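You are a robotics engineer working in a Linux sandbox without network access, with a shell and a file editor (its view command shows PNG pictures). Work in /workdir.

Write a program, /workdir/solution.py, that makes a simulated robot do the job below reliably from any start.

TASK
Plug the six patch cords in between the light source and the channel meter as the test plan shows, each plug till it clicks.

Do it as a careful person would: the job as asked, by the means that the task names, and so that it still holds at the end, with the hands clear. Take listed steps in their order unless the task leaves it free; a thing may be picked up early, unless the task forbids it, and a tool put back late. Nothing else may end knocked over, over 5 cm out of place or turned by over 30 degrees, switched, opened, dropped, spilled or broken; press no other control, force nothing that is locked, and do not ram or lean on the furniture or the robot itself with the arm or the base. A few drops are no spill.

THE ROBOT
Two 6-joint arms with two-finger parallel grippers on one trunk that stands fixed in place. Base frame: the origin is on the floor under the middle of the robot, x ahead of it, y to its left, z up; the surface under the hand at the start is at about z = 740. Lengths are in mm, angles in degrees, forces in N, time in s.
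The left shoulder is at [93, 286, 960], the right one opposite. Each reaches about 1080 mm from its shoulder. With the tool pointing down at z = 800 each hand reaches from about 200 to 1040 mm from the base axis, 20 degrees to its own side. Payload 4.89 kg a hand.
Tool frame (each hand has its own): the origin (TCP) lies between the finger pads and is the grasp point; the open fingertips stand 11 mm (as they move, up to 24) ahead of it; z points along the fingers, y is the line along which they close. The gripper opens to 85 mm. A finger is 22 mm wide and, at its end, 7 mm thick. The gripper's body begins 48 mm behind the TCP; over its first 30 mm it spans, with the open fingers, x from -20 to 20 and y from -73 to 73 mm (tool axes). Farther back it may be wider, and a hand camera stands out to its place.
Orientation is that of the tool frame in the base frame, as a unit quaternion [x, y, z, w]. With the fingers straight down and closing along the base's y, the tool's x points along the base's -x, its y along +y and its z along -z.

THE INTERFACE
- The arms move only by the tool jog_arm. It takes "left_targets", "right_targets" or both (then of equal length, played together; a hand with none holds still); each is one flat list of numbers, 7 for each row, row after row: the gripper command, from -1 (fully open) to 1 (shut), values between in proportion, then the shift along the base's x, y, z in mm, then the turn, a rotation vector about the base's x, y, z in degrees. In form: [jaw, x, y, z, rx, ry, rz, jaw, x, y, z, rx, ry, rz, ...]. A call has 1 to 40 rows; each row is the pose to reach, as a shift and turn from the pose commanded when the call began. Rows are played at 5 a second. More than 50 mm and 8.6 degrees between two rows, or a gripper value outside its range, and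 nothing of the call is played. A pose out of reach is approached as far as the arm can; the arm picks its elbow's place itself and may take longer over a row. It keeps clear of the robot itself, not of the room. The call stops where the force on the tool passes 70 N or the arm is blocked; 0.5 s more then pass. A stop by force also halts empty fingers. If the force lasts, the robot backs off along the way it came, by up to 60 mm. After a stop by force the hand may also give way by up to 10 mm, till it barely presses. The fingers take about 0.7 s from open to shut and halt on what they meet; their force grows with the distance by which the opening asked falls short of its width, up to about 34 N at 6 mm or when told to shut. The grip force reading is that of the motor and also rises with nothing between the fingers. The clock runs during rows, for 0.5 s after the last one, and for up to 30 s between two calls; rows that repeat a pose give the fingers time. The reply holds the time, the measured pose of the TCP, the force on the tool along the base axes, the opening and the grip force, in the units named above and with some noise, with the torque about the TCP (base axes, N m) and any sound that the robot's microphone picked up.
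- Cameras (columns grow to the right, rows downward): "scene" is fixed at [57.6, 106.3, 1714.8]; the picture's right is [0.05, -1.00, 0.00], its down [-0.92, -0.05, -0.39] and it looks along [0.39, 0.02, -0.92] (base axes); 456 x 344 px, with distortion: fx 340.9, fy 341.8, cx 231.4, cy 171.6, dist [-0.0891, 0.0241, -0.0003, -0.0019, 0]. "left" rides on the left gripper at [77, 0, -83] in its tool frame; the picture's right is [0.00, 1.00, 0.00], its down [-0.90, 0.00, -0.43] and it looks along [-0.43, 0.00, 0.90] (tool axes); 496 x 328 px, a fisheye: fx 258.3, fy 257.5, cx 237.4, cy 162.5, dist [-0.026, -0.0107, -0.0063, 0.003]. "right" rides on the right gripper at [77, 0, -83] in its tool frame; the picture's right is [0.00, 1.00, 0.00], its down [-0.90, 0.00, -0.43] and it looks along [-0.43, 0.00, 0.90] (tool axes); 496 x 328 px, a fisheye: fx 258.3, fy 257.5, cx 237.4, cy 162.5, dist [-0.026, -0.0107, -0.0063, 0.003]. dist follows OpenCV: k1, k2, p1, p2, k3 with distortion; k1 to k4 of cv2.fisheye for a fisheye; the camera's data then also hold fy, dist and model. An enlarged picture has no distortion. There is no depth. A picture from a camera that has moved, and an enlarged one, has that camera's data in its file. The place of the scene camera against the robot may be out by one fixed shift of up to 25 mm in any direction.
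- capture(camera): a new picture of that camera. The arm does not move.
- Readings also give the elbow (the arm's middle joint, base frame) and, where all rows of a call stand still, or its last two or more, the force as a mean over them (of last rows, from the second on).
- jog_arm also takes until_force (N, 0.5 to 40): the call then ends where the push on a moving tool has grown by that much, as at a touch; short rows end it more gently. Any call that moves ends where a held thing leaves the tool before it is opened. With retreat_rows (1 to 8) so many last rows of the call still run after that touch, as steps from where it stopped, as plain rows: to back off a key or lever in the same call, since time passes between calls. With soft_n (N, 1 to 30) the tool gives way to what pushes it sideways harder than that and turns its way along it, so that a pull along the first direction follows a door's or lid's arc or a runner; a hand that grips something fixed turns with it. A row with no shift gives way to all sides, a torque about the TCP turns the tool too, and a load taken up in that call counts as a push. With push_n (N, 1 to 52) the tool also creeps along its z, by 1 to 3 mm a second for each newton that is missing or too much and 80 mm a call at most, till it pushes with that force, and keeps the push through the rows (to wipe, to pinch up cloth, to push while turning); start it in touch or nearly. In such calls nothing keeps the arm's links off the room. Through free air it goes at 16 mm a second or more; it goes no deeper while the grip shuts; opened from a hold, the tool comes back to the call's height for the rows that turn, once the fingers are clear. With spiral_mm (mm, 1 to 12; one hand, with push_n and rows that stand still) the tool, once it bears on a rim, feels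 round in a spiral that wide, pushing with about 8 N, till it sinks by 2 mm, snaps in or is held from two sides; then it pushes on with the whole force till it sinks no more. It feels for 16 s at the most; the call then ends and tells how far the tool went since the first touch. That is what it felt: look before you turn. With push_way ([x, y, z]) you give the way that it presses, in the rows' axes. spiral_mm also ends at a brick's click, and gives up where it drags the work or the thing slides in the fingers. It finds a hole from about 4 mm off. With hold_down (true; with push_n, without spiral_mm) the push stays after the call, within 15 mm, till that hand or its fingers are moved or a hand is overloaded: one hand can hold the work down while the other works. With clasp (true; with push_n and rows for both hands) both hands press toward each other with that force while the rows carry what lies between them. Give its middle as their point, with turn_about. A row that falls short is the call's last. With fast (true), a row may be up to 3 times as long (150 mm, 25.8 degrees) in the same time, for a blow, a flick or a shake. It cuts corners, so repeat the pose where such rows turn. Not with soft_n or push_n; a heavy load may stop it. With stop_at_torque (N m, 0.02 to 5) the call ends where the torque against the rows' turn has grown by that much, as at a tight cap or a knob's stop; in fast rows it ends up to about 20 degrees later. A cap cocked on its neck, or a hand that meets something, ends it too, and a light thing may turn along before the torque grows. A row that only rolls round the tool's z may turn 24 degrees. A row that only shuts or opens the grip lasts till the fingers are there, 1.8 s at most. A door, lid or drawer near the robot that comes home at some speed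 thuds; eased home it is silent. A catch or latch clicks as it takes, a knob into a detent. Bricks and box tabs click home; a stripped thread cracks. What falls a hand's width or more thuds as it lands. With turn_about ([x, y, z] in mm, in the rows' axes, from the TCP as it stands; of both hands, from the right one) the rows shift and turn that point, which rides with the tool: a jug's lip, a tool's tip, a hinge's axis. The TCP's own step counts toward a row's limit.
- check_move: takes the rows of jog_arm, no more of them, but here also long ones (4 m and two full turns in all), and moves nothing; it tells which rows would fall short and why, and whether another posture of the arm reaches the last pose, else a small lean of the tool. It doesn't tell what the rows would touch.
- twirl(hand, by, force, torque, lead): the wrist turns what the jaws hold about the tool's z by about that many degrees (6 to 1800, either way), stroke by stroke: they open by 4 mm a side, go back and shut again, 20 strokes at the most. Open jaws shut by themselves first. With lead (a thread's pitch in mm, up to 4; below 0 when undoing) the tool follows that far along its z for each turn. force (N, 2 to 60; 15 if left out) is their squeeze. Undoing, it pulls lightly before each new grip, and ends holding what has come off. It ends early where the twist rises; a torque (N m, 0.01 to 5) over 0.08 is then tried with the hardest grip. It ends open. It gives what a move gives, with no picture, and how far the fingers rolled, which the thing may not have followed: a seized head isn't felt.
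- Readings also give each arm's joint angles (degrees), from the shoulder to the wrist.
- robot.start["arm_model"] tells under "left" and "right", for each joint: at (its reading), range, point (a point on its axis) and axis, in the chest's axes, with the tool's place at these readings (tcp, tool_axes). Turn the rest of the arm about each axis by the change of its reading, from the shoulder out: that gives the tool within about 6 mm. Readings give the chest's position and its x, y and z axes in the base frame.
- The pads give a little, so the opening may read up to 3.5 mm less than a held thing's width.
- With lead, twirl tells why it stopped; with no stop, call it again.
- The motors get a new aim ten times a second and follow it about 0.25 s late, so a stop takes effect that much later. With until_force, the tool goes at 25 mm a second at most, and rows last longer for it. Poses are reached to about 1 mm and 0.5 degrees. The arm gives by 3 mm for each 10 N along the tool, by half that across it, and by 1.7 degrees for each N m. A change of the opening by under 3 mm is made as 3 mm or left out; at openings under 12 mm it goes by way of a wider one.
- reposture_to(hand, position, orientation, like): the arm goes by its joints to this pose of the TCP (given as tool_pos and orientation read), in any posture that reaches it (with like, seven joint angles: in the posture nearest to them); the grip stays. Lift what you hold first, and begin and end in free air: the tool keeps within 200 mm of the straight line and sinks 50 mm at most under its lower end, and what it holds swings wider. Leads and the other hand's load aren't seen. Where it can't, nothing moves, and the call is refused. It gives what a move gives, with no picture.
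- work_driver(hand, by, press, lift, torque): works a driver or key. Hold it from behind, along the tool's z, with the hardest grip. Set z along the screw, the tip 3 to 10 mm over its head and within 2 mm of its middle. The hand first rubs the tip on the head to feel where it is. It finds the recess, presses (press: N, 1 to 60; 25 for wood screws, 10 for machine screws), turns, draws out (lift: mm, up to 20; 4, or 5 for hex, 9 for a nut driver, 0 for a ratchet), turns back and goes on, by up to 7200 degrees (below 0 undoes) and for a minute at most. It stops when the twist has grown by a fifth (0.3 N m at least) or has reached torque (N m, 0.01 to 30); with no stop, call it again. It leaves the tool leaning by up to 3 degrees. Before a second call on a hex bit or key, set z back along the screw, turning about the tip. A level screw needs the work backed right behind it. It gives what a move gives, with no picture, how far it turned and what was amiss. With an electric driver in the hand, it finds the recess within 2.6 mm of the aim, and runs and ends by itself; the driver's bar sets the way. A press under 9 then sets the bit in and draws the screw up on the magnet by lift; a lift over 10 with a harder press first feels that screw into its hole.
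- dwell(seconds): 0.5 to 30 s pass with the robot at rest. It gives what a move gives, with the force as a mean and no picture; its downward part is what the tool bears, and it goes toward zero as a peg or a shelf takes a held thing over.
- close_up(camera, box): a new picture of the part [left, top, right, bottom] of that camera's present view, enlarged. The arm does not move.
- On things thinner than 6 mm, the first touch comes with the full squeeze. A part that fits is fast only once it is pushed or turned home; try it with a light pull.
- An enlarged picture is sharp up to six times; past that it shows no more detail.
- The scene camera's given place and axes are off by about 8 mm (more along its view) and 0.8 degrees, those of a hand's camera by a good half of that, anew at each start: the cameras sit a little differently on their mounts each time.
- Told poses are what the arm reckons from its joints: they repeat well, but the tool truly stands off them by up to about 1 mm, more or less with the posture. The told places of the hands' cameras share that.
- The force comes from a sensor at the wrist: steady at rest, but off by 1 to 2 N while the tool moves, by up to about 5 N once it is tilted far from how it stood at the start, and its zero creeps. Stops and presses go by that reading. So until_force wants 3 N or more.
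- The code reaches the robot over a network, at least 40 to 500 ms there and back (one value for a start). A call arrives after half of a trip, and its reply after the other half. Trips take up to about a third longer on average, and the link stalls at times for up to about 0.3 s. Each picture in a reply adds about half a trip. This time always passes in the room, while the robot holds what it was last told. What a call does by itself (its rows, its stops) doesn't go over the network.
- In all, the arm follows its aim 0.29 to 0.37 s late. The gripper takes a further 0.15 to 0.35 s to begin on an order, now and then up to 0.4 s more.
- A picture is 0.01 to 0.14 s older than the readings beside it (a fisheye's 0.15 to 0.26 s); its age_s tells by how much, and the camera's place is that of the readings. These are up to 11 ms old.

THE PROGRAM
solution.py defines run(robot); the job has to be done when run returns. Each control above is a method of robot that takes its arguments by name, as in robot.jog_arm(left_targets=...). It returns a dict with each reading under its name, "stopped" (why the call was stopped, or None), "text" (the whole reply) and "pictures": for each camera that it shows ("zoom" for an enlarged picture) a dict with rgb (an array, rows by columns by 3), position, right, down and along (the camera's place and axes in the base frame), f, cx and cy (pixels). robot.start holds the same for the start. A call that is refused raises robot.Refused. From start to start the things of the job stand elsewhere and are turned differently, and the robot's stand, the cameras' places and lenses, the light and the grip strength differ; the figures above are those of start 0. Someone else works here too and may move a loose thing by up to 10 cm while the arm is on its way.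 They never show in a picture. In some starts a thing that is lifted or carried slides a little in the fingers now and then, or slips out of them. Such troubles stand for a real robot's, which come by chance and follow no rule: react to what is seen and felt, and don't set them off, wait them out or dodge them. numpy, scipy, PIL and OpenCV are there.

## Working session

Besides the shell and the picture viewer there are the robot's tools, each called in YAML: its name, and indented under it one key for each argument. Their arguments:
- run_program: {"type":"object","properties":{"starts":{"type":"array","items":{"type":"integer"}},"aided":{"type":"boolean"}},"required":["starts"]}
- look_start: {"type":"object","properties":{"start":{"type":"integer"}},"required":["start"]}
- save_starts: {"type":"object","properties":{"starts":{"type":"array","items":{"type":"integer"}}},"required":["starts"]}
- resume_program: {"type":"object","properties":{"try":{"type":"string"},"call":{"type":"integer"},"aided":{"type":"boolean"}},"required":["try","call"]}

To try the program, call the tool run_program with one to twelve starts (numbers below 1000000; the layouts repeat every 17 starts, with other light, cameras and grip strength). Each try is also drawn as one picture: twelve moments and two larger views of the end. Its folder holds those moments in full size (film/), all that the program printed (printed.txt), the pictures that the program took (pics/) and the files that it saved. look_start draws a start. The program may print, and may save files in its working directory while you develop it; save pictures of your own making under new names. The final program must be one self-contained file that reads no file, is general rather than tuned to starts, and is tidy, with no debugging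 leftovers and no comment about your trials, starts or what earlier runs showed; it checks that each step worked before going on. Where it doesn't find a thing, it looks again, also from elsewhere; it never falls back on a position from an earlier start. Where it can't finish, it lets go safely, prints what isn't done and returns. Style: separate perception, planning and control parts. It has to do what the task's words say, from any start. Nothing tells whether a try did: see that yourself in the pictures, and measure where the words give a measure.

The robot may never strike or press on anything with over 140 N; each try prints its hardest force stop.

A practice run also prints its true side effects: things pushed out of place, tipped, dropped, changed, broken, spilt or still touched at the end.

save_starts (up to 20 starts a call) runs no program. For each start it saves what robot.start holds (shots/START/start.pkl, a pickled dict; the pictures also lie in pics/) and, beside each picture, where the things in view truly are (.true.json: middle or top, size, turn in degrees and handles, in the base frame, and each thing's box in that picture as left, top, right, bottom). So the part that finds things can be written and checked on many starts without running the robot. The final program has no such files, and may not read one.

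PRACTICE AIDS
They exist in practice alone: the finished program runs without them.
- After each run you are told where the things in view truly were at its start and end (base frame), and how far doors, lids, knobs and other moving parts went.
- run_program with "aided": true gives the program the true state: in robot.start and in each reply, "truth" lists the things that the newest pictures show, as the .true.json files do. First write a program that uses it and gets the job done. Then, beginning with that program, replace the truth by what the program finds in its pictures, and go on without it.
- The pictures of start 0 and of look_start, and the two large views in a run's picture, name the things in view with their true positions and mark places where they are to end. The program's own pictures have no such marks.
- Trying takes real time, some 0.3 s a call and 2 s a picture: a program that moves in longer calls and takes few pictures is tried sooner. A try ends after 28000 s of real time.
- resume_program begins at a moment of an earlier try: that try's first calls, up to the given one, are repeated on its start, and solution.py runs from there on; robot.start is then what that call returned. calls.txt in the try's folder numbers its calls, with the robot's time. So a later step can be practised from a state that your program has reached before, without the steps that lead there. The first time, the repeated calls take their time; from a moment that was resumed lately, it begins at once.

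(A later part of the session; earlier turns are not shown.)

View /workdir/v/m0.png

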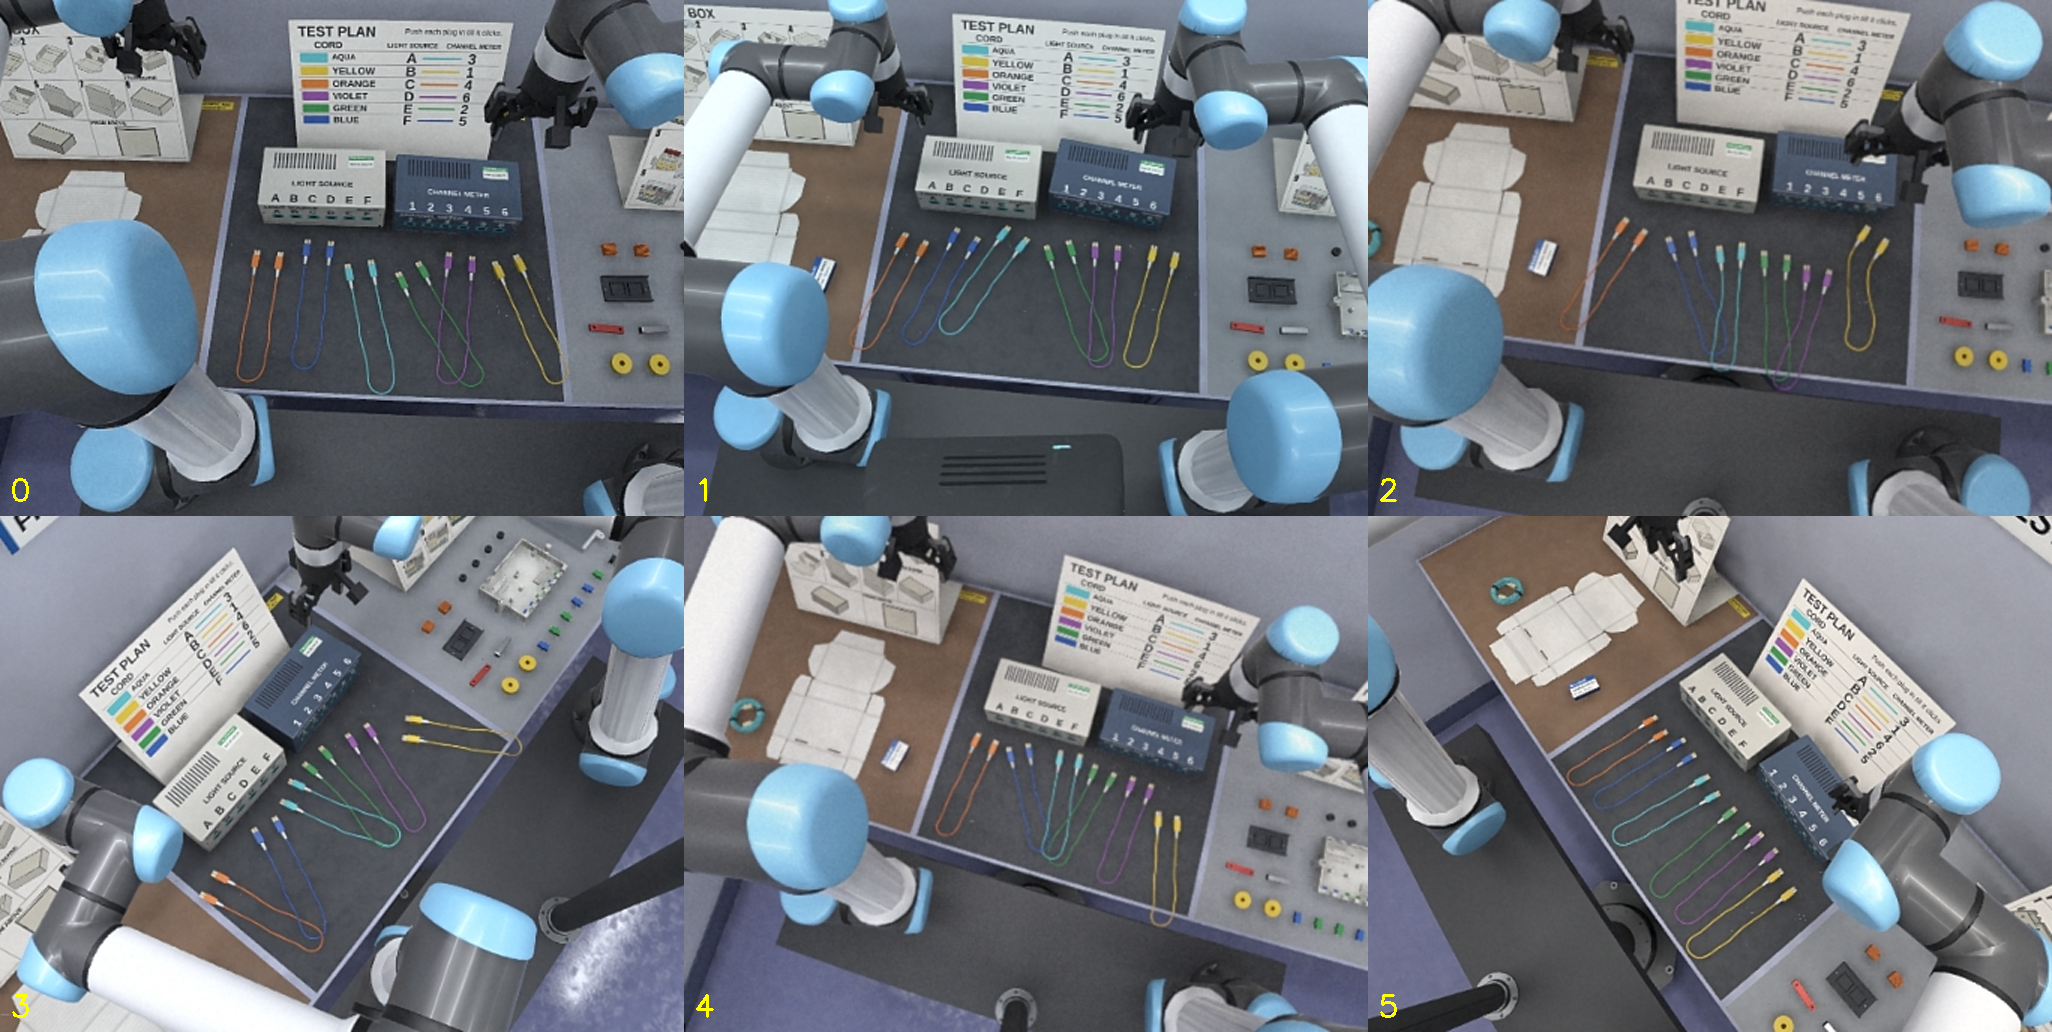

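View /workdir/v/m1.png

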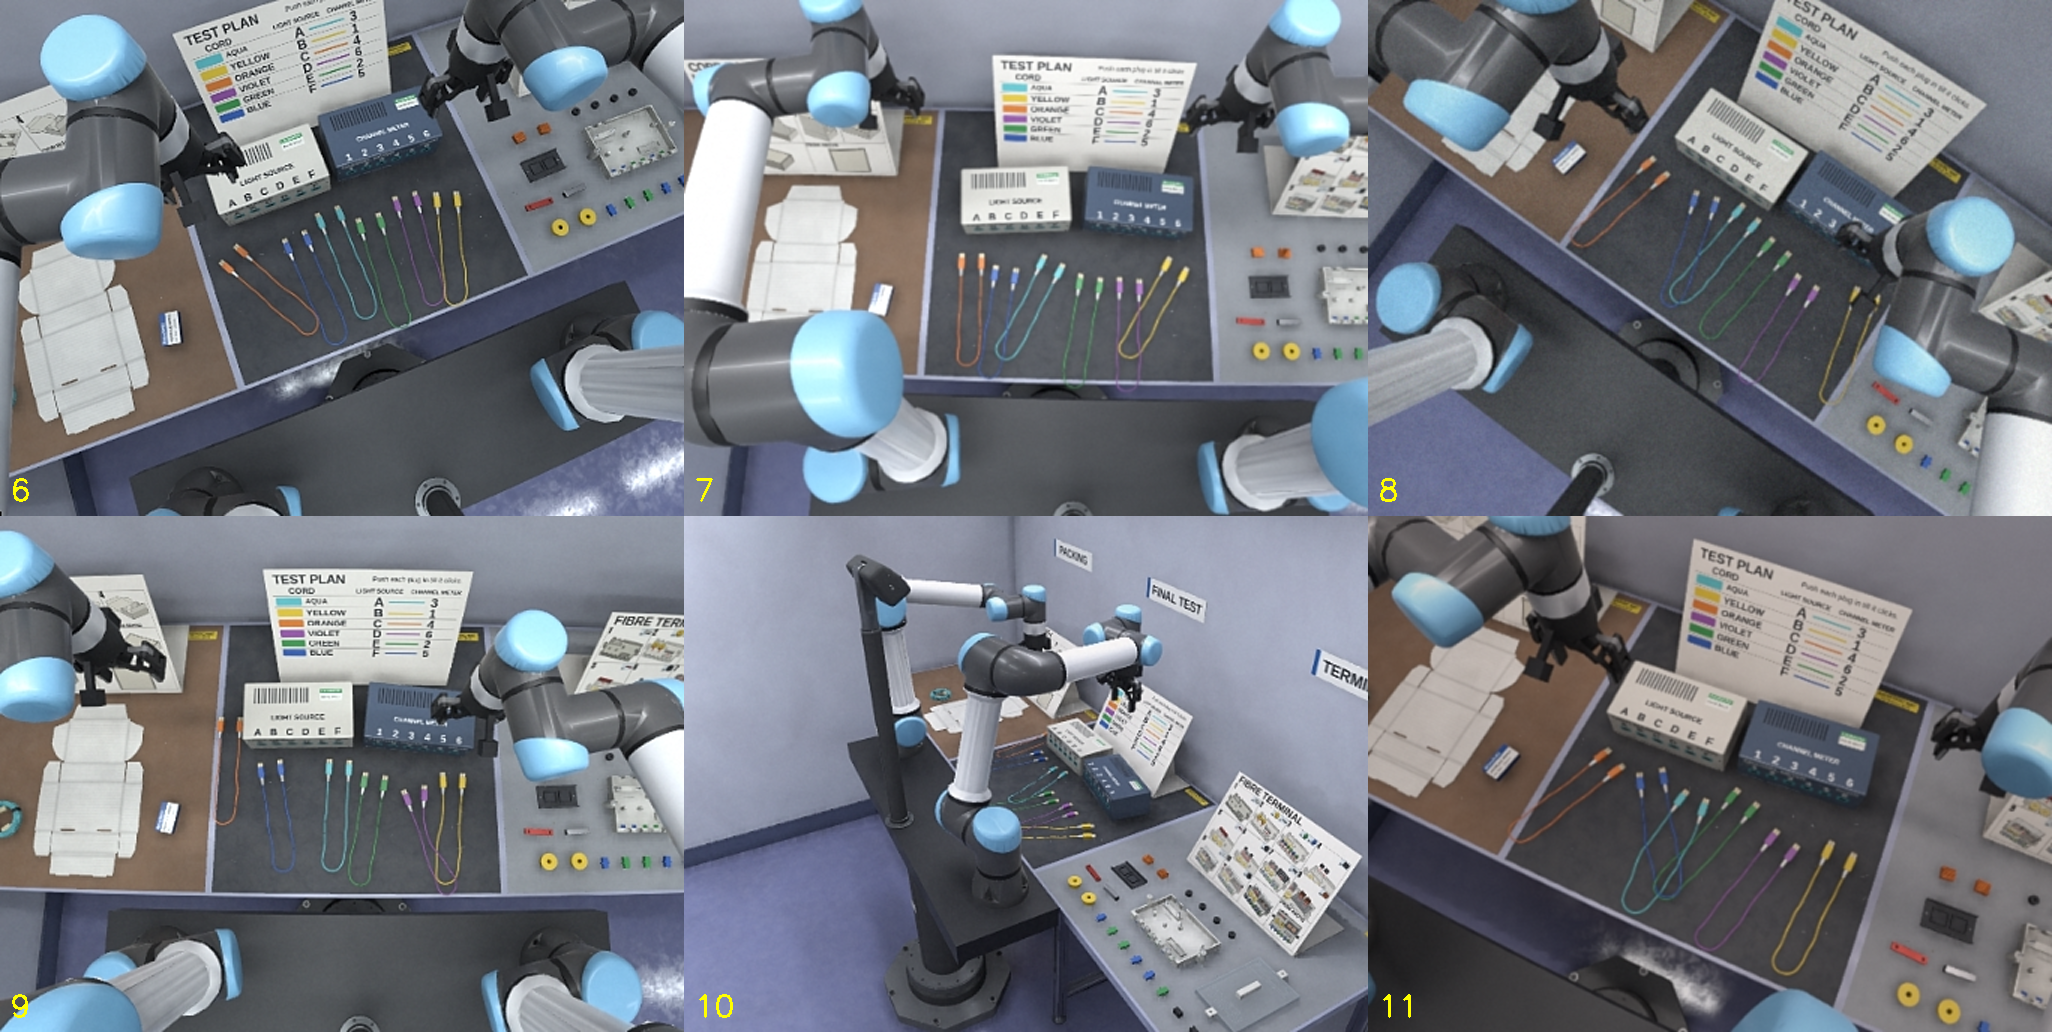

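View /workdir/v/m2.png

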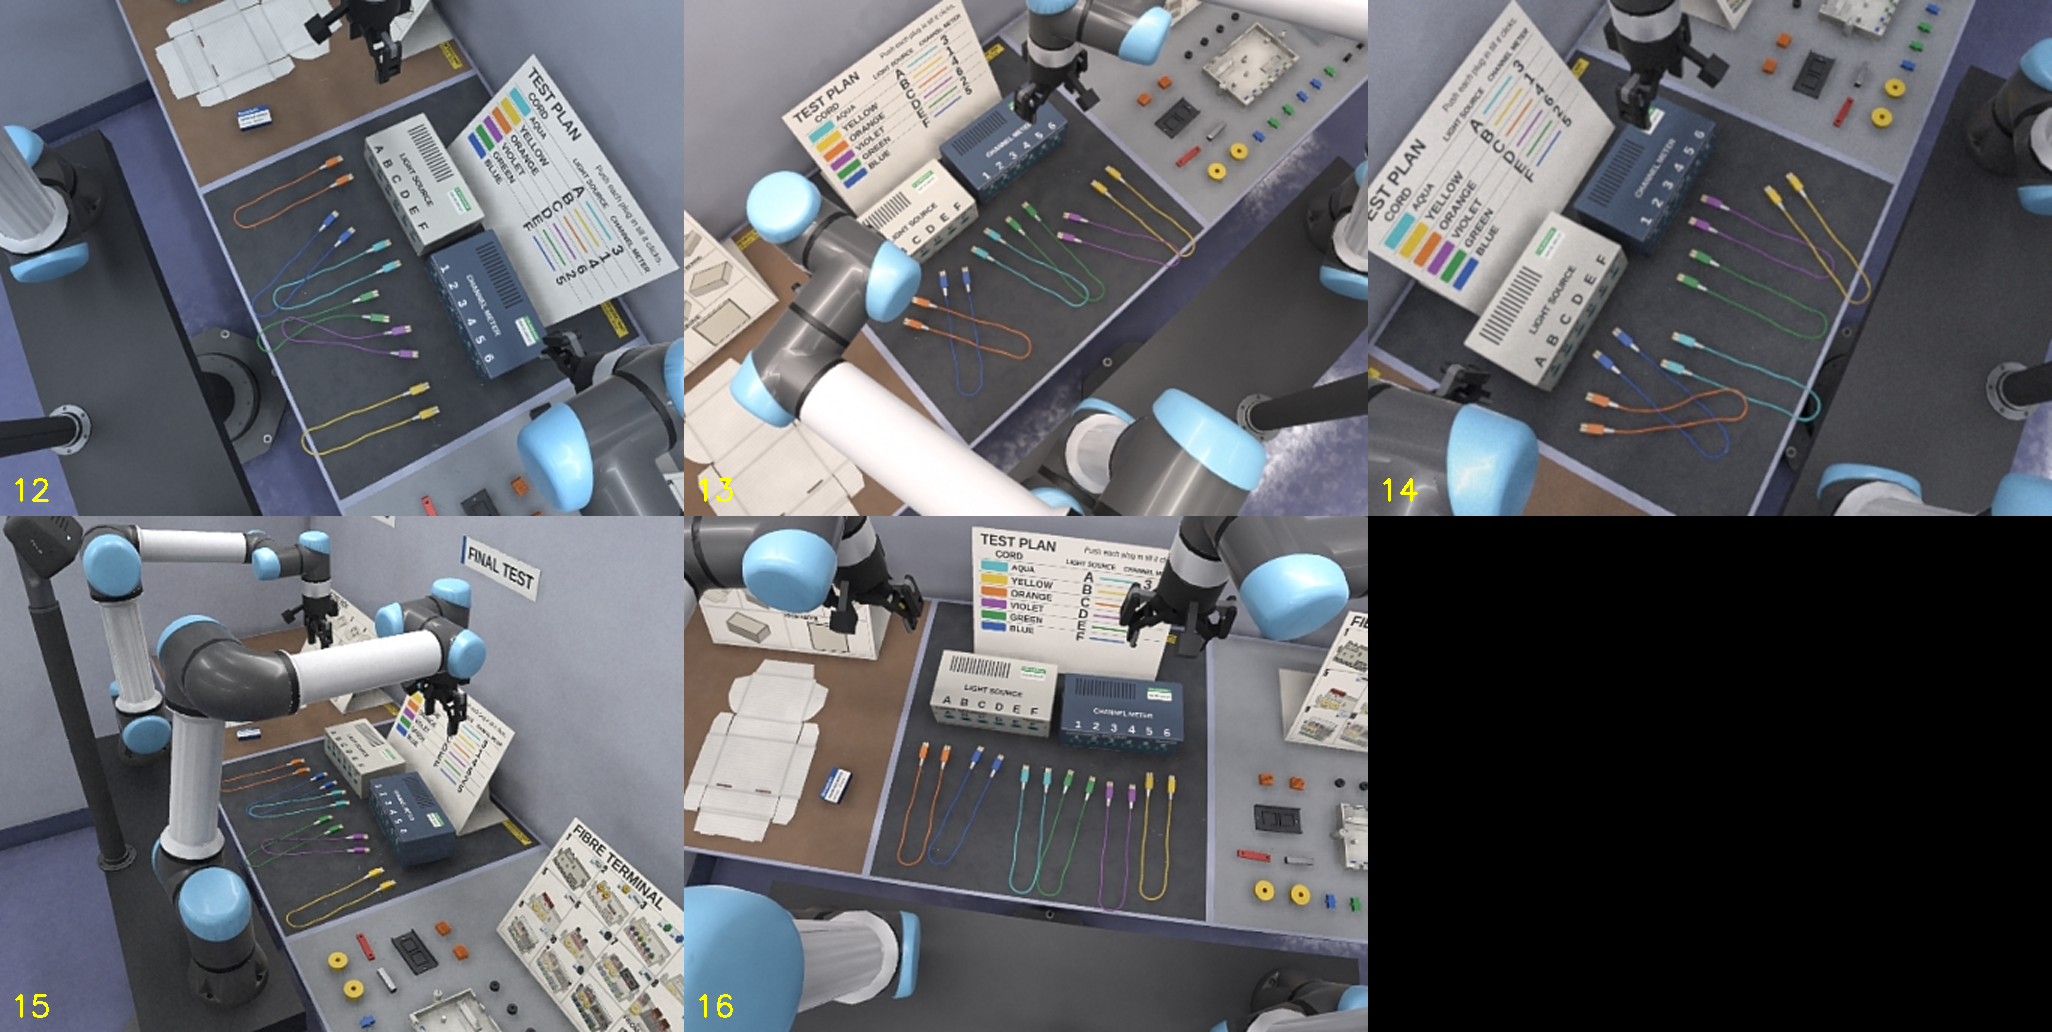

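```bash
cd /workdir; python3 -c "
import json,pickle,numpy as np
np.set_printoptions(precision=1,suppress=True,linewidth=200)
for i in range(17):
  d=pickle.load(open(f'shots/{i}/start.pkl','rb'))
  print(i,'L',d['left_tool_pos'],d['left_orientation'],'R',d['right_tool_pos'],d['right_orientation'],'chest',d['chest position'],'cam',d['pictures']['scene']['position'],[ (c,p['rgb'].shape[:2],p['f'],p.get('model')) for c,p in d['pictures'].items()])
  seen={}
  for c in ['scene','left','right']:
    for t in json.load(open(f'shots/{i}/pics/000_{c}.true.json'))['things']:
      if 'plug' in t['name']: seen[tuple(t['centre'])]=(t['name'][:2],t['yaw'])
  print('    ',' '.join(f'{v[0]}({k[0]:.0f},{k[1]:.0f},{k[2]:.0f};{v[1]+90:.0f})' for k,v in seen.items()))
"
```

```text
0 L [627.7, 422.5, 1101.3] [0.0, 1.0, -0.001, 0.0] R [544.8, -134.0, 1080.6] [-0.001, 1.0, 0.0, 0.0] chest [-0.0, 0.2, 959.9] cam [  57.6  106.3 1714.8] [('scene', (344, 456), 340.9, 'radial'), ('right', (328, 496), 258.3, 'fisheye'), ('left', (328, 496), 258.3, 'fisheye')]
     or(455,322,745;-3) or(452,274,745;-3) bl(484,220,745;-3) bl(481,172,745;-3) te(433,129,745;13) te(444,82,745;13) gr(421,22,745;23) gr(446,-20,745;28) pu(467,-68,745;-8) pu(461,-117,745;-5)
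1 L [579.6, 278.2, 1036.2] [0.0, 1.0, 0.0, 0.0] R [527.6, -189.2, 1120.4] [0.0, 1.0, 0.0, 0.0] chest [0.1, 0.0, 959.8] cam [ -45.6  -21.  2000.9] [('scene', (344, 456), 425.0, 'radial'), ('right', (328, 496), 258.3, 'fisheye'), ('left', (328, 496), 258.3, 'fisheye')]
     or(463,301,745;-18) or(448,255,745;-18) bl(483,193,745;-18) bl(467,148,745;-23) te(500,90,745;-30) te(477,47,745;-30) gr(461,-16,745;21) gr(477,-61,745;20) pu(476,-110,745;1) pu(473,-157,745;-2)
2 L [687.4, 282.8, 1022.5] [0.0, 1.0, 0.0, 0.0] R [524.1, -196.6, 1089.2] [-0.001, 1.0, 0.0, -0.001] chest [-0.1, -0.1, 959.8] cam [ 228.6   21.5 1757.5] [('scene', (344, 456), 317.4, 'radial'), ('right', (328, 496), 258.3, 'fisheye'), ('left', (328, 496), 258.3, 'fisheye')]
     or(458,252,745;-25) or(437,208,745;-25) bl(427,136,745;26) bl(445,92,745;19) te(420,32,745;13) te(432,-11,745;2) gr(421,-62,745;8) gr(418,-109,745;1) pu(401,-152,745;1) pu(398,-196,745;-10)
3 L [540.2, 420.9, 1095.1] [-0.001, 1.0, 0.0, -0.001] R [603.2, -134.1, 1057.7] [0.0, 1.0, 0.0, 0.0] chest [-0.2, -0.0, 960.0] cam [ 134.2  391.5 2046.1] [('scene', (344, 456), 425.0, 'radial'), ('right', (328, 496), 258.3, 'fisheye'), ('left', (328, 496), 258.3, 'fisheye')]
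     or(482,384,745;12) or(492,337,745;12) bl(489,228,745;-21) bl(472,184,745;-22) te(482,132,745;11) te(498,87,745;13) gr(499,43,745;-3) gr(495,-5,745;-12) pu(469,-61,745;-21) pu(452,-106,745;-21)
4 L [668.0, 400.7, 1094.9] [0.0, 1.0, 0.0, 0.0] R [572.6, -189.7, 1040.3] [0.0, 1.0, 0.0, 0.0] chest [-0.0, -0.1, 960.0] cam [ 222.2   48.6 1794.8] [('scene', (344, 456), 287.9, 'radial'), ('right', (328, 496), 258.3, 'fisheye'), ('left', (328, 496), 258.3, 'fisheye')]
     or(461,275,745;-7) or(456,228,745;-7) bl(451,178,745;30) bl(473,137,745;26) te(476,61,745;6) te(481,14,745;3) gr(466,-25,745;-7) gr(460,-72,745;-14) pu(462,-122,745;-6) pu(458,-170,745;-6)
5 L [662.0, 408.5, 1089.8] [0.0, 1.0, 0.0, 0.0] R [600.6, -181.1, 1051.7] [0.001, 1.0, 0.001, 0.0] chest [-0.0, 0.0, 960.1] cam [ 347.1 -140.5 1714.2] [('scene', (344, 456), 278.9, 'radial'), ('right', (328, 496), 258.3, 'fisheye'), ('left', (328, 496), 258.3, 'fisheye')]
     or(498,322,745;-4) or(495,274,745;-4) bl(517,231,745;-4) bl(514,183,745;-4) te(506,121,745;-8) te(499,73,745;-8) gr(506,17,745;2) gr(508,-31,745;2) pu(517,-67,745;2) pu(519,-115,745;2)
6 L [532.8, 175.7, 1115.2] [0.001, 1.0, 0.0, -0.001] R [556.0, -257.1, 1051.4] [0.0, 1.0, 0.001, 0.001] chest [0.1, 0.1, 960.1] cam [ 241.8   45.1 1710. ] [('scene', (344, 456), 289.9, 'radial'), ('right', (328, 496), 258.3, 'fisheye'), ('left', (328, 496), 258.3, 'fisheye')]
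     or(506,245,745;29) or(530,203,745;29) bl(501,105,745;3) bl(503,57,745;3) te(531,15,745;1) te(532,-33,745;1) gr(486,-65,745;-5) gr(482,-112,745;-5) pu(506,-162,745;-6) pu(501,-210,745;-6)
7 L [701.2, 377.5, 1033.9] [0.0, 1.0, 0.0, 0.0] R [661.7, -238.3, 1063.1] [0.0, 1.0, 0.0, 0.0] chest [0.1, 0.0, 960.0] cam [ 244.5  102.1 1794.7] [('scene', (344, 456), 294.8, 'radial'), ('right', (328, 496), 258.3, 'fisheye'), ('left', (328, 496), 258.3, 'fisheye')]
     or(466,269,745;1) or(467,221,745;1) bl(439,188,745;-6) bl(433,140,745;-8) te(470,80,745;-25) te(449,36,745;-27) gr(424,-14,745;-9) gr(416,-61,745;-10) pu(418,-110,745;-2) pu(414,-158,746;-2)
8 L [483.7, 283.3, 1114.1] [0.0, 1.0, 0.0, 0.0] R [535.2, -166.9, 1040.4] [0.0, 1.0, 0.0, 0.0] chest [0.0, -0.1, 960.0] cam [ 347.6   -3.5 1738.4] [('scene', (344, 456), 296.2, 'radial'), ('right', (328, 496), 258.3, 'fisheye'), ('left', (328, 496), 258.3, 'fisheye')]
     or(510,300,745;-13) or(499,253,745;-13) bl(502,162,745;17) bl(516,117,745;17) te(536,69,745;-6) te(528,22,745;-6) gr(510,-28,745;-7) gr(504,-75,745;-7) pu(475,-125,745;2) pu(477,-173,745;2)
9 L [582.5, 394.9, 1089.3] [0.0, 1.0, 0.0, 0.0] R [529.2, -185.4, 1023.6] [0.0, 1.0, 0.001, 0.001] chest [-0.1, -0.1, 959.9] cam [ 287.2   19.6 1761. ] [('scene', (344, 456), 282.7, 'radial'), ('right', (328, 496), 258.3, 'fisheye'), ('left', (328, 496), 258.3, 'fisheye')]
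     or(599,343,745;0) or(599,295,745;0) bl(483,236,745;10) bl(491,189,745;10) te(493,74,745;-3) te(491,26,745;-3) gr(461,-11,745;-9) gr(453,-58,745;-9) pu(420,-114,745;20) pu(430,-154,745;-3)
10 L [507.6, 237.6, 1067.4] [0.0, 1.0, 0.0, 0.0] R [612.6, -142.1, 1093.5] [0.0, 1.0, 0.0, 0.0] chest [0.1, -0.0, 959.9] cam [ -428.6 -1573.5  1996.6] [('scene', (344, 456), 425.0, 'radial'), ('right', (328, 496), 258.3, 'fisheye'), ('left', (328, 496), 258.3, 'fisheye')]
     or(607,344,745;8) or(614,297,745;8) bl(507,233,745;-9) bl(499,186,745;-9) te(502,102,745;20) te(519,57,745;22) gr(414,-21,746;-7) gr(405,-67,745;-11) pu(432,-113,745;4) pu(424,-159,745;-8)
11 L [582.4, 121.0, 1077.9] [0.0, 1.0, 0.0, 0.0] R [669.3, -449.0, 1054.3] [0.001, 1.0, 0.0, 0.0] chest [-0.0, 0.1, 960.0] cam [ 254.4 -226.1 1719.2] [('scene', (344, 456), 339.5, 'radial'), ('right', (328, 496), 258.3, 'fisheye'), ('left', (328, 496), 258.3, 'fisheye')]
     or(569,171,745;-25) or(548,127,745;-25) bl(547,65,745;32) bl(576,26,745;35) te(547,-22,745;-11) te(546,-73,745;6) gr(592,-115,745;-16) gr(579,-161,745;-17) pu(543,-218,745;-16) pu(530,-264,745;-16)
12 L [655.5, 281.3, 1068.3] [0.0, 1.0, 0.0, 0.0] R [671.8, -282.4, 1046.0] [0.0, 1.0, 0.0, 0.0] chest [0.1, -0.0, 959.9] cam [ 408.5 -149.8 1723. ] [('scene', (344, 456), 328.6, 'radial'), ('right', (328, 496), 258.3, 'fisheye'), ('left', (328, 496), 258.3, 'fisheye')]
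     or(581,282,745;2) or(582,234,745;2) bl(518,165,745;22) bl(533,120,745;19) te(587,71,745;-2) te(585,23,745;-3) gr(516,-11,745;-7) gr(516,-57,745;-33) pu(542,-99,745;-15) pu(534,-144,745;-29)
13 L [511.7, 393.3, 1118.2] [0.0, 1.0, -0.001, 0.0] R [558.8, -46.2, 1074.0] [0.0, 1.0, 0.0, 0.0] chest [0.1, -0.1, 959.7] cam [ 135.4  369.6 2021.1] [('scene', (344, 456), 416.4, 'radial'), ('right', (328, 496), 258.3, 'fisheye'), ('left', (328, 496), 258.3, 'fisheye')]
     or(506,366,746;30) or(530,324,746;30) bl(536,267,745;-32) bl(511,227,745;-31) te(530,165,745;18) te(543,119,745;13) gr(531,71,745;3) gr(532,24,745;-1) pu(433,4,745;31) pu(457,-37,745;31)
14 L [539.1, 394.4, 1061.5] [0.0, 1.0, 0.0, 0.0] R [553.8, -84.7, 1041.4] [0.0, 1.0, 0.0, -0.001] chest [0.1, -0.2, 960.1] cam [ 277.6  289.2 1714.1] [('scene', (344, 456), 388.9, 'radial'), ('right', (328, 496), 258.3, 'fisheye'), ('left', (328, 496), 258.3, 'fisheye')]
     or(472,334,745;21) or(487,292,745;9) bl(510,235,745;-12) bl(500,189,745;-13) te(404,192,745;5) te(408,144,745;5) gr(449,52,745;0) gr(449,4,745;0) pu(478,-50,745;1) pu(479,-98,745;1)
15 L [550.1, 287.1, 1080.2] [0.0, 1.0, 0.0, 0.001] R [619.2, -223.1, 1109.2] [0.001, 1.0, 0.0, 0.0] chest [0.1, 0.1, 960.0] cam [  -53.8 -1203.4  1841.6] [('scene', (344, 456), 425.0, 'radial'), ('right', (328, 496), 258.3, 'fisheye'), ('left', (328, 496), 258.3, 'fisheye')]
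     or(453,253,745;-2) or(451,205,745;-2) bl(487,159,745;9) bl(495,112,745;8) te(500,69,745;-11) te(490,22,745;-12) gr(423,-19,745;7) gr(433,-66,746;7) pu(476,-116,745;-23) pu(458,-161,745;-22)
16 L [552.6, 348.0, 1087.8] [0.0, 1.0, 0.0, 0.0] R [554.9, -79.4, 1117.4] [0.0, 1.0, 0.0, 0.001] chest [-0.1, 0.0, 960.0] cam [ 127.6   59.7 1690.5] [('scene', (344, 456), 305.6, 'radial'), ('right', (328, 496), 258.3, 'fisheye'), ('left', (328, 496), 258.3, 'fisheye')]
     or(472,336,745;-2) or(471,288,745;-2) bl(479,222,745;-16) bl(466,175,745;-16) te(449,112,745;1) te(450,64,745;1) gr(452,20,745;-10) gr(443,-27,745;-10) pu(437,-69,745;0) pu(437,-117,745;0)
```

look_start:
  start: 9

```text
time: 0.0
left_tool_pos: [582.5, 394.9, 1089.3]
left_orientation: [0.0, 1.0, 0.0, 0.0]
left_wrist_force: [0.0, 0.0, 0.0]
left_ft_torque: [0.0, 0.0, 0.0]
left_opening: 85.3
left_grip_force: 0.1
left_joint angles: [-12.1, 2.3, 0.0, 95.5, 97.8, 90.0, -12.1]
left_elbow: [78.1, 416.9, 1384.9]
right_tool_pos: [529.2, -185.4, 1023.6]
right_orientation: [0.0, 1.0, 0.001, 0.001]
right_wrist_force: [0.0, 0.0, 0.0]
right_ft_torque: [0.0, 0.0, 0.0]
right_opening: 85.3
right_grip_force: 0.0
right_joint angles: [11.7, 4.4, 0.0, 103.1, 107.6, 90.0, 11.7]
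right_elbow: [91.1, -405.9, 1384.0]
chest position: [-0.1, -0.1, 959.9]
chest axes: [[1.0, 0.0, 0.0], [0.0, 1.0, 0.0], [0.0, 0.0, 1.0]]
pictures: runs/002_start9/pics/000_scene.png, runs/002_start9/pics/000_right.png, runs/002_start9/pics/000_left.png
```

View /workdir/runs/002_start9/pics/000_scene.png

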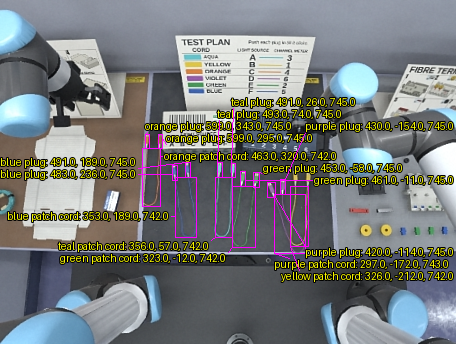

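```bash
cd /workdir; ls -R runs
```

```text
runs:
002_start9

runs/002_start9:
pics

runs/002_start9/pics:
000_left.json
000_left.png
000_right.json
000_right.png
000_scene.json
000_scene.png
```

```bash
mkdir -p /workdir/dev && cd /workdir && cat > dev/base.py <<'EOF'
import numpy as np, cv2, pickle, time
from scipy.spatial.transform import Rotation as Rot
np.set_printoptions(precision=2,suppress=True,linewidth=200)
DOWN=np.array([[-1,0,0],[0,1,0],[0,0,-1.]])
def ori(yaw=0,tilt=0):
    """tilt>0: fingers point forward"""
    return Rot.from_euler('z',yaw,degrees=True).as_matrix()@Rot.from_euler('y',-tilt,degrees=True).as_matrix()@DOWN
class B:
    def __init__(s,robot):
        s.r=robot; s.last=dict(robot.start); s.jaw={'left':-1,'right':-1}; s.log=[]
    def note(s,rep):
        s.last.update({k:v for k,v in rep.items()}); return rep
    def pose(s,h):
        return np.array(s.last[h+'_tool_pos']),Rot.from_quat(s.last[h+'_orientation']).as_matrix()
    def move(s,h,p=None,R=None,jaw=None,step=40,hold=1,**kw):
        p0,R0=s.pose(h)
        p=p0 if p is None else np.array(p,float); R=R0 if R is None else R
        if jaw is not None: s.jaw[h]=jaw
        d=p-p0; rv=Rot.from_matrix(R@R0.T).as_rotvec(degrees=True)
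        n=int(max(1,np.ceil(np.linalg.norm(d)/step),np.ceil(np.linalg.norm(rv)/7)))
        rows=[]
        for i in list(range(1,n+1))+[n]*hold:
            rows+=[s.jaw[h],*(d*i/n),*(rv*i/n)]
        t=time.time()
        rep=s.note(s.r.jog_arm(**{h+'_targets':[float(x) for x in rows]},**kw))
        print('move',h,p,'->',rep[h+'_tool_pos'],'F',rep[h+'_wrist_force'],'open',rep[h+'_opening'],rep['stopped'],list(rep.get('pictures',{}).keys()),'t',rep['time'],'real %.1f'%(time.time()-t))
        return rep
    def keep(s,rep,tag):
        s.log.append((tag,{k:v for k,v in s.last.items() if k!='pictures'},rep.get('pictures'),rep.get('truth')))
        pickle.dump(s.log,open('log.pkl','wb'))
    def cap(s,c,tag=''):
        t=time.time(); rep=s.r.capture(camera=c); s.keep(rep,tag); print('cap',c,'real %.1f'%(time.time()-t)); return rep
    def zoom(s,c,box,tag=''):
        t=time.time(); rep=s.r.close_up(camera=c,box=[int(b) for b in box]); s.keep(rep,tag); print('zoom',c,'real %.1f'%(time.time()-t)); return rep
EOF
cat > dev/e1.py <<'EOF'
def run(robot):
    b=B(robot)
    r=b.zoom('scene',[160,0,360,160]); print(r['text']); print({k:(v if k!='rgb' else v.shape) for k,v in r['pictures']['zoom'].items()}); print(r.get('truth'))
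    r=b.move('right',[460,-60,900],ori(0,0)); print(r['text'])
    r=b.cap('right'); print(r['text'])
    r=b.zoom('right',[120,60,370,230]); print({k:(v if k!='rgb' else v.shape) for k,v in r['pictures']['zoom'].items()}); print(r.get('truth'))
    b.move('right',[460,-60,830],ori(0,25))
    b.cap('right')
    r=b.zoom('right',[120,60,370,230]); print(r.get('truth'))
    b.zoom('right',[195,130,280,190])
    b.move('right',[470,-68,790],ori(0,0))
    b.cap('right')
    b.zoom('right',[170,120,310,220])
    b.zoom('right',[170,220,310,320])
    b.move('right',[470,-68,860],ori(0,0))
    b.move('right',[470,150,860],ori(0,0))
    b.cap('right')
    b.move('right',[470,150,810],ori(0,25))
    b.cap('right')
    r=b.zoom('right',[120,100,370,270]); print(r.get('truth'))
    b.move('right',[470,150,900],ori(0,0))
    b.move('right',[470,-100,900],ori(0,0))
EOF
cat dev/base.py dev/e1.py > solution.py
```

```text
(no output)
```

run_program:
  starts: [0]
  aided: true

```text
start 0: the program ran to its end; ended at 16 s after 20 calls; force stops 0; side effects: none; picture: runs/003_start0/film.png
truly, at the start (base frame, mm): orange patch cord middle [318.0, 304.0, 742.0]; orange plug middle [455.0, 322.0, 745.0], turned -93.0 degrees; orange plug middle [452.0, 274.0, 745.0], turned -93.0 degrees; blue patch cord middle [347.0, 202.0, 742.0]; blue plug middle [484.0, 220.0, 745.0], turned -93.0 degrees; blue plug middle [481.0, 172.0, 745.0], turned -93.0 degrees; teal patch cord middle [306.0, 76.0, 742.0]; teal plug middle [433.0, 129.0, 745.0], turned -77.0 degrees; teal plug middle [444.0, 82.0, 745.0], turned -77.0 degrees; green patch cord middle [315.0, -65.0, 742.0]; green plug middle [421.0, 22.0, 745.0], turned -67.0 degrees; green plug middle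 [446.0, -20.0, 745.0], turned -62.0 degrees; purple patch cord middle [329.0, -77.0, 743.0]; purple plug middle [467.0, -68.0, 745.0], turned -98.0 degrees; purple plug middle [461.0, -117.0, 745.0], turned -95.0 degrees; yellow patch cord middle [333.0, -243.0, 742.0]
truly, at the end (base frame, mm): orange patch cord middle [318.0, 304.0, 742.0]; orange plug middle [455.0, 322.0, 745.0], turned -93.0 degrees; orange plug middle [452.0, 274.0, 745.0], turned -93.0 degrees; blue patch cord middle [347.0, 202.0, 742.0]; blue plug middle [484.0, 220.0, 745.0], turned -93.0 degrees; blue plug middle [481.0, 172.0, 745.0], turned -93.0 degrees; teal patch cord middle [306.0, 76.0, 742.0]; teal plug middle [433.0, 129.0, 745.0], turned -77.0 degrees; teal plug middle [444.0, 82.0, 745.0], turned -77.0 degrees; green patch cord middle [315.0, -65.0, 742.0]; green plug middle [421.0, 22.0, 745.0], turned -67.0 degrees; green plug middle [446.0, -20.0, 745.0], turned -62.0 degrees; purple patch cord middle [329.0, -77.0, 743.0]; purple plug middle [467.0, -68.0, 745.0], turned -98.0 degrees; purple plug middle [461.0, -117.0, 745.0], turned -95.0 degrees; yellow patch cord middle [333.0, -243.0, 742.0]
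0, 745.0], 'size': [14.0, 11.0, 54.0], 'yaw': -93.0, 'tilt': 90, 'foot_top_z': [740.0, 751.0]}, {'name': 'orange plug', 'centre': [452.0, 274.0, 745.0], 'size': [14.0, 11.0, 54.0], 'yaw': -93.0, 'tilt': 90, 'foot_top_z': [740.0, 751.0]}, {'name': 'blue patch cord', 'centre': [347.0, 202.0, 742.0], 'corners': [[250.0, 194.0, 741.0], [456.0, 173.0, 745.0], [459.0, 221.0, 745.0], [254.0, 225.0, 741.0]], 'top_z': 745.0}, {'name': 'blue plug', 'centre': [484.0, 220.0, 745.0], 'size': [14.0, 11.0, 54.0], 'yaw': -93.0, 'tilt': 90, 'foot_top_z': [740.0, 751.0]}, {'name': 'blue plug', 'centre': [481.0, 172.0, 745.0], 'size': [14.0, 11.0, 54.0], 'yaw': -93.0, 'tilt': 90, 'foot_top_z': [740.0, 751.0]}, {'name': 'teal patch cord', 'centre': [306.0, 76.0, 742.0], 'corners': [[210.0, 73.0, 741.0], [215.0, 43.0, 741.0], [419.0, 77.0, 745.0], [409.0, 124.0, 745.0]], 'top_z': 745.0}, {'name': 'teal plug', 'centre': [433.0, 129.0, 745.0], 'size': [14.0, 11.0, 54.0], 'yaw': -77.0, 'tilt': 90, 'foot_top_z': [740.0, 751.0]}, {'name': 'teal plug', 'centre': [444.0, 82.0, 745.0], 'size': [14.0, 11.0, 54.0], 'yaw': -77.0, 'tilt': 90, 'foot_top_z': [740.0, 751.0]}, {'name': 'green patch cord', 'centre': [315.0, -65.0, 742.0], 'corners': [[227.0, -100.0, 741.0], [244.0, -129.0, 741.0], [424.0, -32.0, 745.0], [398.0, 12.0, 745.0]], 'top_z': 745.0}, {'name': 'green plug', 'centre': [421.0, 22.0, 745.0], 'size': [14.0, 11.0, 54.0], 'yaw': -67.0, 'tilt': 90, 'foot_top_z': [740.0, 751.0]}, {'name': 'green plug', 'centre': [446.0, -20.0, 745.0], 'size': [14.0, 11.0, 54.0], 'yaw': -62.0, 'tilt': 90, 'foot_top_z': [740.0, 751.0]}, {'name': 'purple patch cord', 'centre': [329.0, -77.0, 743.0], 'corners': [[236.0, -84.0, 744.0], [436.0, -115.0, 745.0], [443.0, -65.0, 745.0], [238.0, -48.0, 743.0]], 'top_z':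 745.0}, {'name': 'purple plug', 'centre': [467.0, -68.0, 745.0], 'size': [14.0, 11.0, 54.0], 'yaw': -98.0, 'tilt': 90, 'foot_top_z': [740.0, 751.0]}, {'name': 'purple plug', 'centre': [461.0, -117.0, 745.0], 'size': [14.0, 11.0, 54.0], 'yaw': -95.0, 'tilt': 90, 'foot_top_z': [740.0, 751.0]}, {'name': 'yellow patch cord', 'centre': [333.0, -243.0, 742.0], 'corners': [[238.0, -258.0, 741.0], [254.0, -291.0, 741.0], [446.0, -227.0, 745.0], [429.0, -182.0, 745.0]], 'top_z': 745.0}]
move right [470. 150. 900.] -> [469.5, 150.1, 900.4] F [0.8, 0.7, 0.3] open 85.2 None [] t 14.1 real 1.1
move right [ 470. -100.  900.] -> [470.3, -100.9, 899.7] F [0.3, 0.6, 0.5] open 85.2 None [] t 16.4 real 1.4
```

```bash
cd /workdir; ls -R runs/003_start0; cut -c1-400 runs/003_start0/printed.txt; cat runs/003_start0/calls.txt | cut -c1-200
```

```text
runs/003_start0:
calls.txt
film
film.png
log.pkl
pics
printed.txt
solution.py

runs/003_start0/film:
00_0s.png
01_0s.png
02_6s.png
03_6s.png
04_6s.png
05_6s.png
06_12s.png
07_12s.png
08_12s.png
09_12s.png
10_16s.png
11_16s.png

runs/003_start0/pics:
000_left.json
000_left.png
000_right.json
000_right.png
000_scene.json
000_scene.png
001_zoom.json
001_zoom.png
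003_right.json
003_right.png
004_zoom.json
004_zoom.png
006_right.json
006_right.png
007_zoom.json
007_zoom.png
008_zoom.json
008_zoom.png
011_right.json
011_right.png
012_zoom.json
012_zoom.png
013_zoom.json
013_zoom.png
016_right.json
016_right.png
019_right.json
019_right.png
020_zoom.json
020_zoom.png
zoom scene real 0.4
2.09 times; it has an f, cx and cy of its own
{'position': array([  57.6,  106.3, 1714.8]), 'right': array([ 0.05, -1.  ,  0.  ]), 'down': array([-0.92, -0.05, -0.39]), 'along': array([ 0.39,  0.02, -0.92]), 'f': 713.7, 'cx': 164.6, 'cy': 370.9, 'age_s': 0.117, 'rgb': (347, 456, 3)}
[{'name': 'orange patch cord', 'centre': [318.0, 304.0, 742.0], 'corners': [[223.0, 294.0, 741.0], [427.0, 275.0, 745.0], [430.0, 323.0, 745.0], [224.0, 328.0, 741.0]], 'top_z': 745.0}, {'name': 'orange plug', 'centre': [455.0, 322.0, 745.0], 'size': [14.0, 11.0, 54.0], 'yaw': -93.0, 'tilt': 90, 'foot_top_z': [740.0, 751.0]}, {'name': 'orange plug', 'centre': [452.0, 274.0, 745.0], 'size': [14.0, 
move right [460. -60. 900.] -> [459.8, -60.2, 899.9] F [1.4, -0.5, 0.4] open 85.2 None [] t 2.2 real 1.3
time: 2.2
left_tool_pos: [627.6, 422.4, 1101.3]
left_orientation: [0.0, 1.0, -0.001, 0.0]
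left_wrist_force: [-0.1, -0.3, -0.2]
left_ft_torque: [0.04, -0.04, 0.0]
left_opening: 85.2
left_grip_force: 0.0
left_joint angles: [-13.9, 8.3, 0.0, 87.1, 95.4, 89.9, -13.9]
left_elbow: [121.1, 428.1, 1381.1]
right_tool_pos: [459.8, -60.2, 899.9]
right_orientation: [-0.001, 1.0, 0.0, 0.0]
right_wrist_force: [1.4, -0.5, 0.4]
right_ft_torque: [0.08, 0.18, 0.01]
right_opening: 85.2
right_grip_force: 0.0
right_joint angles: [27.6, 14.1, 0.0, 111.8, 125.9, 90.0, 27.5]
right_elbow: [148.8, -366.0, 1372.0]
right joints allow a turn about the tool's z of: [140.0, -200.0]
chest position: [-0.0, 0.2, 959.9]
chest axes: [[1.0, 0.0, 0.0], [0.0, 1.0, 0.0], [0.0, 0.0, 1.0]]
cap right real 0.7
taken
zoom right real 0.6
{'position': array([383.5, -60.4, 983.4]), 'right': array([-0.,  1.,  0.]), 'down': array([0.9 , 0.  , 0.43]), 'along': array([ 0.43,  0.  , -0.9 ]), 'f': 435.5, 'cx': 229.4, 'cy': 285.8, 'age_s': 0.241, 'rgb': (496, 496, 3)}
[{'name': 'orange patch cord', 'centre': [318.0, 304.0, 742.0], 'corners': [[223.0, 294.0, 741.0], [427.0, 275.0, 745.0], [430.0, 323.0, 745.0], [224.0, 328.0, 741.0]], 'top_z': 745.0}, {'name': 'orange plug', 'centre': [455.0, 322.0, 745.0], 'size': [14.0, 11.0, 54.0], 'yaw': -93.0, 'tilt': 90, 'foot_top_z': [740.0, 751.0]}, {'name': 'orange plug', 'centre': [452.0, 274.0, 745.0], 'size': [14.0, 
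move right [460. -60. 830.] -> [460.3, -60.1, 829.9] F [0.7, 0.2, -0.3] open 85.2 None [] t 4.2 real 1.1
cap right real 0.7
zoom right real 0.6
[{'name': 'orange patch cord', 'centre': [318.0, 304.0, 742.0], 'corners': [[223.0, 294.0, 741.0], [427.0, 275.0, 745.0], [430.0, 323.0, 745.0], [224.0, 328.0, 741.0]], 'top_z': 745.0}, {'name': 'orange plug', 'centre': [455.0, 322.0, 745.0], 'size': [14.0, 11.0, 54.0], 'yaw': -93.0, 'tilt': 90, 'foot_top_z': [740.0, 751.0]}, {'name': 'orange plug', 'centre': [452.0, 274.0, 745.0], 'size': [14.0, 
zoom right real 0.6
move right [470. -68. 790.] -> [470.0, -68.0, 790.7] F [0.7, 0.1, 0.6] open 85.2 None [] t 6.2 real 1.0
cap right real 0.8
zoom right real 0.7
zoom right real 0.6
move right [470. -68. 860.] -> [470.2, -68.1, 859.4] F [1.0, 0.4, 0.2] open 85.2 None [] t 7.8 real 0.8
move right [470. 150. 860.] -> [469.7, 150.3, 859.7] F [0.6, -0.4, 0.4] open 85.2 None [] t 10.3 real 1.4
cap right real 0.6
move right [470. 150. 810.] -> [470.2, 150.4, 810.1] F [1.4, 0.0, -1.3] open 85.2 None [] t 12.1 real 1.1
cap right real 0.8
zoom right real 0.6
[{'name': 'orange patch cord', 'centre': [318.0, 304.0, 742.0], 'corners': [[223.0, 294.0, 741.0], [427.0, 275.0, 745.0], [430.0, 323.0, 745.0], [224.0, 328.0, 741.0]], 'top_z': 745.0}, {'name': 'orange plug', 'centre': [455.0, 322.0, 745.0], 'size': [14.0, 11.0, 54.0], 'yaw': -93.0, 'tilt': 90, 'foot_top_z': [740.0, 751.0]}, {'name': 'orange plug', 'centre': [452.0, 274.0, 745.0], 'size': [14.0, 
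move right [470. 150. 900.] -> [469.5, 150.1, 900.4] F [0.8, 0.7, 0.3] open 85.2 None [] t 14.1 real 1.1
move right [ 470. -100.  900.] -> [470.3, -100.9, 899.7] F [0.3, 0.6, 0.5] open 85.2 None [] t 16.4 real 1.4
1 0.0 s close_up
2 2.2 s jog_arm
3 2.3 s capture
4 2.4 s close_up
5 4.2 s jog_arm
6 4.2 s capture
7 4.3 s close_up
8 4.4 s close_up
9 6.2 s jog_arm
10 6.2 s capture
11 6.3 s close_up
12 6.5 s close_up
13 7.8 s jog_arm
14 10.3 s jog_arm
15 10.3 s capture
16 12.1 s jog_arm
17 12.2 s capture
18 12.3 s close_up
19 14.1 s jog_arm
20 16.4 s jog_arm
```

```bash
cd /workdir; cat > dev/mont.py <<'EOF'
import sys,cv2,numpy as np
def mont(files,out,cols=3,scale=1.3,labels=None):
    ims=[cv2.imread(f) if isinstance(f,str) else f for f in files]
    ims=[cv2.resize(i,None,fx=scale,fy=scale,interpolation=cv2.INTER_CUBIC) for i in ims]
    h=max(i.shape[0] for i in ims); w=max(i.shape[1] for i in ims)
    cols=min(cols,len(ims)); rows=(len(ims)+cols-1)//cols
    o=np.zeros((rows*h,cols*w,3),np.uint8)
    for k,i in enumerate(ims):
        y,x=(k//cols)*h,(k%cols)*w
        o[y:y+i.shape[0],x:x+i.shape[1]]=i
        lab=labels[k] if labels else (files[k].split('/')[-1] if isinstance(files[k],str) else str(k))
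        cv2.putText(o,lab,(x+5,y+15),0,0.5,(0,255,255),1)
    cv2.imwrite(out,o)
if __name__=='__main__':
    mont(sys.argv[4:],sys.argv[1],int(sys.argv[2]),float(sys.argv[3]))
EOF
P=runs/003_start0/pics; python3 dev/mont.py v/a.png 3 1.3 $P/003_right.png $P/004_zoom.png $P/006_right.png $P/007_zoom.png $P/008_zoom.png $P/001_zoom.png;  python3 dev/mont.py v/b.png 3 1.3 $P/011_right.png $P/012_zoom.png $P/013_zoom.png $P/016_right.png $P/019_right.png $P/020_zoom.png; cat $P/008_zoom.json; echo; cat $P/006_right.json
```

```text
{"position": [355.6, -60.3, 873.1], "right": [-0.0023, 1.0, 0.0054], "down": [0.6367, -0.0027, 0.7711], "along": [0.7711, 0.0053, -0.6367], "f": 1483.7, "cx": 247.0, "cy": 262.6, "age_s": 0.254}
{"position": [355.6, -60.3, 873.2], "right": [-0.0022, 1.0, 0.0056], "down": [0.6364, -0.0029, 0.7714], "along": [0.7714, 0.0053, -0.6364], "f": 258.3, "cx": 237.4, "cy": 162.5, "fy": 257.5, "dist": [-0.026, -0.0107, -0.0063, 0.003], "model": "fisheye", "age_s": 0.232}
```

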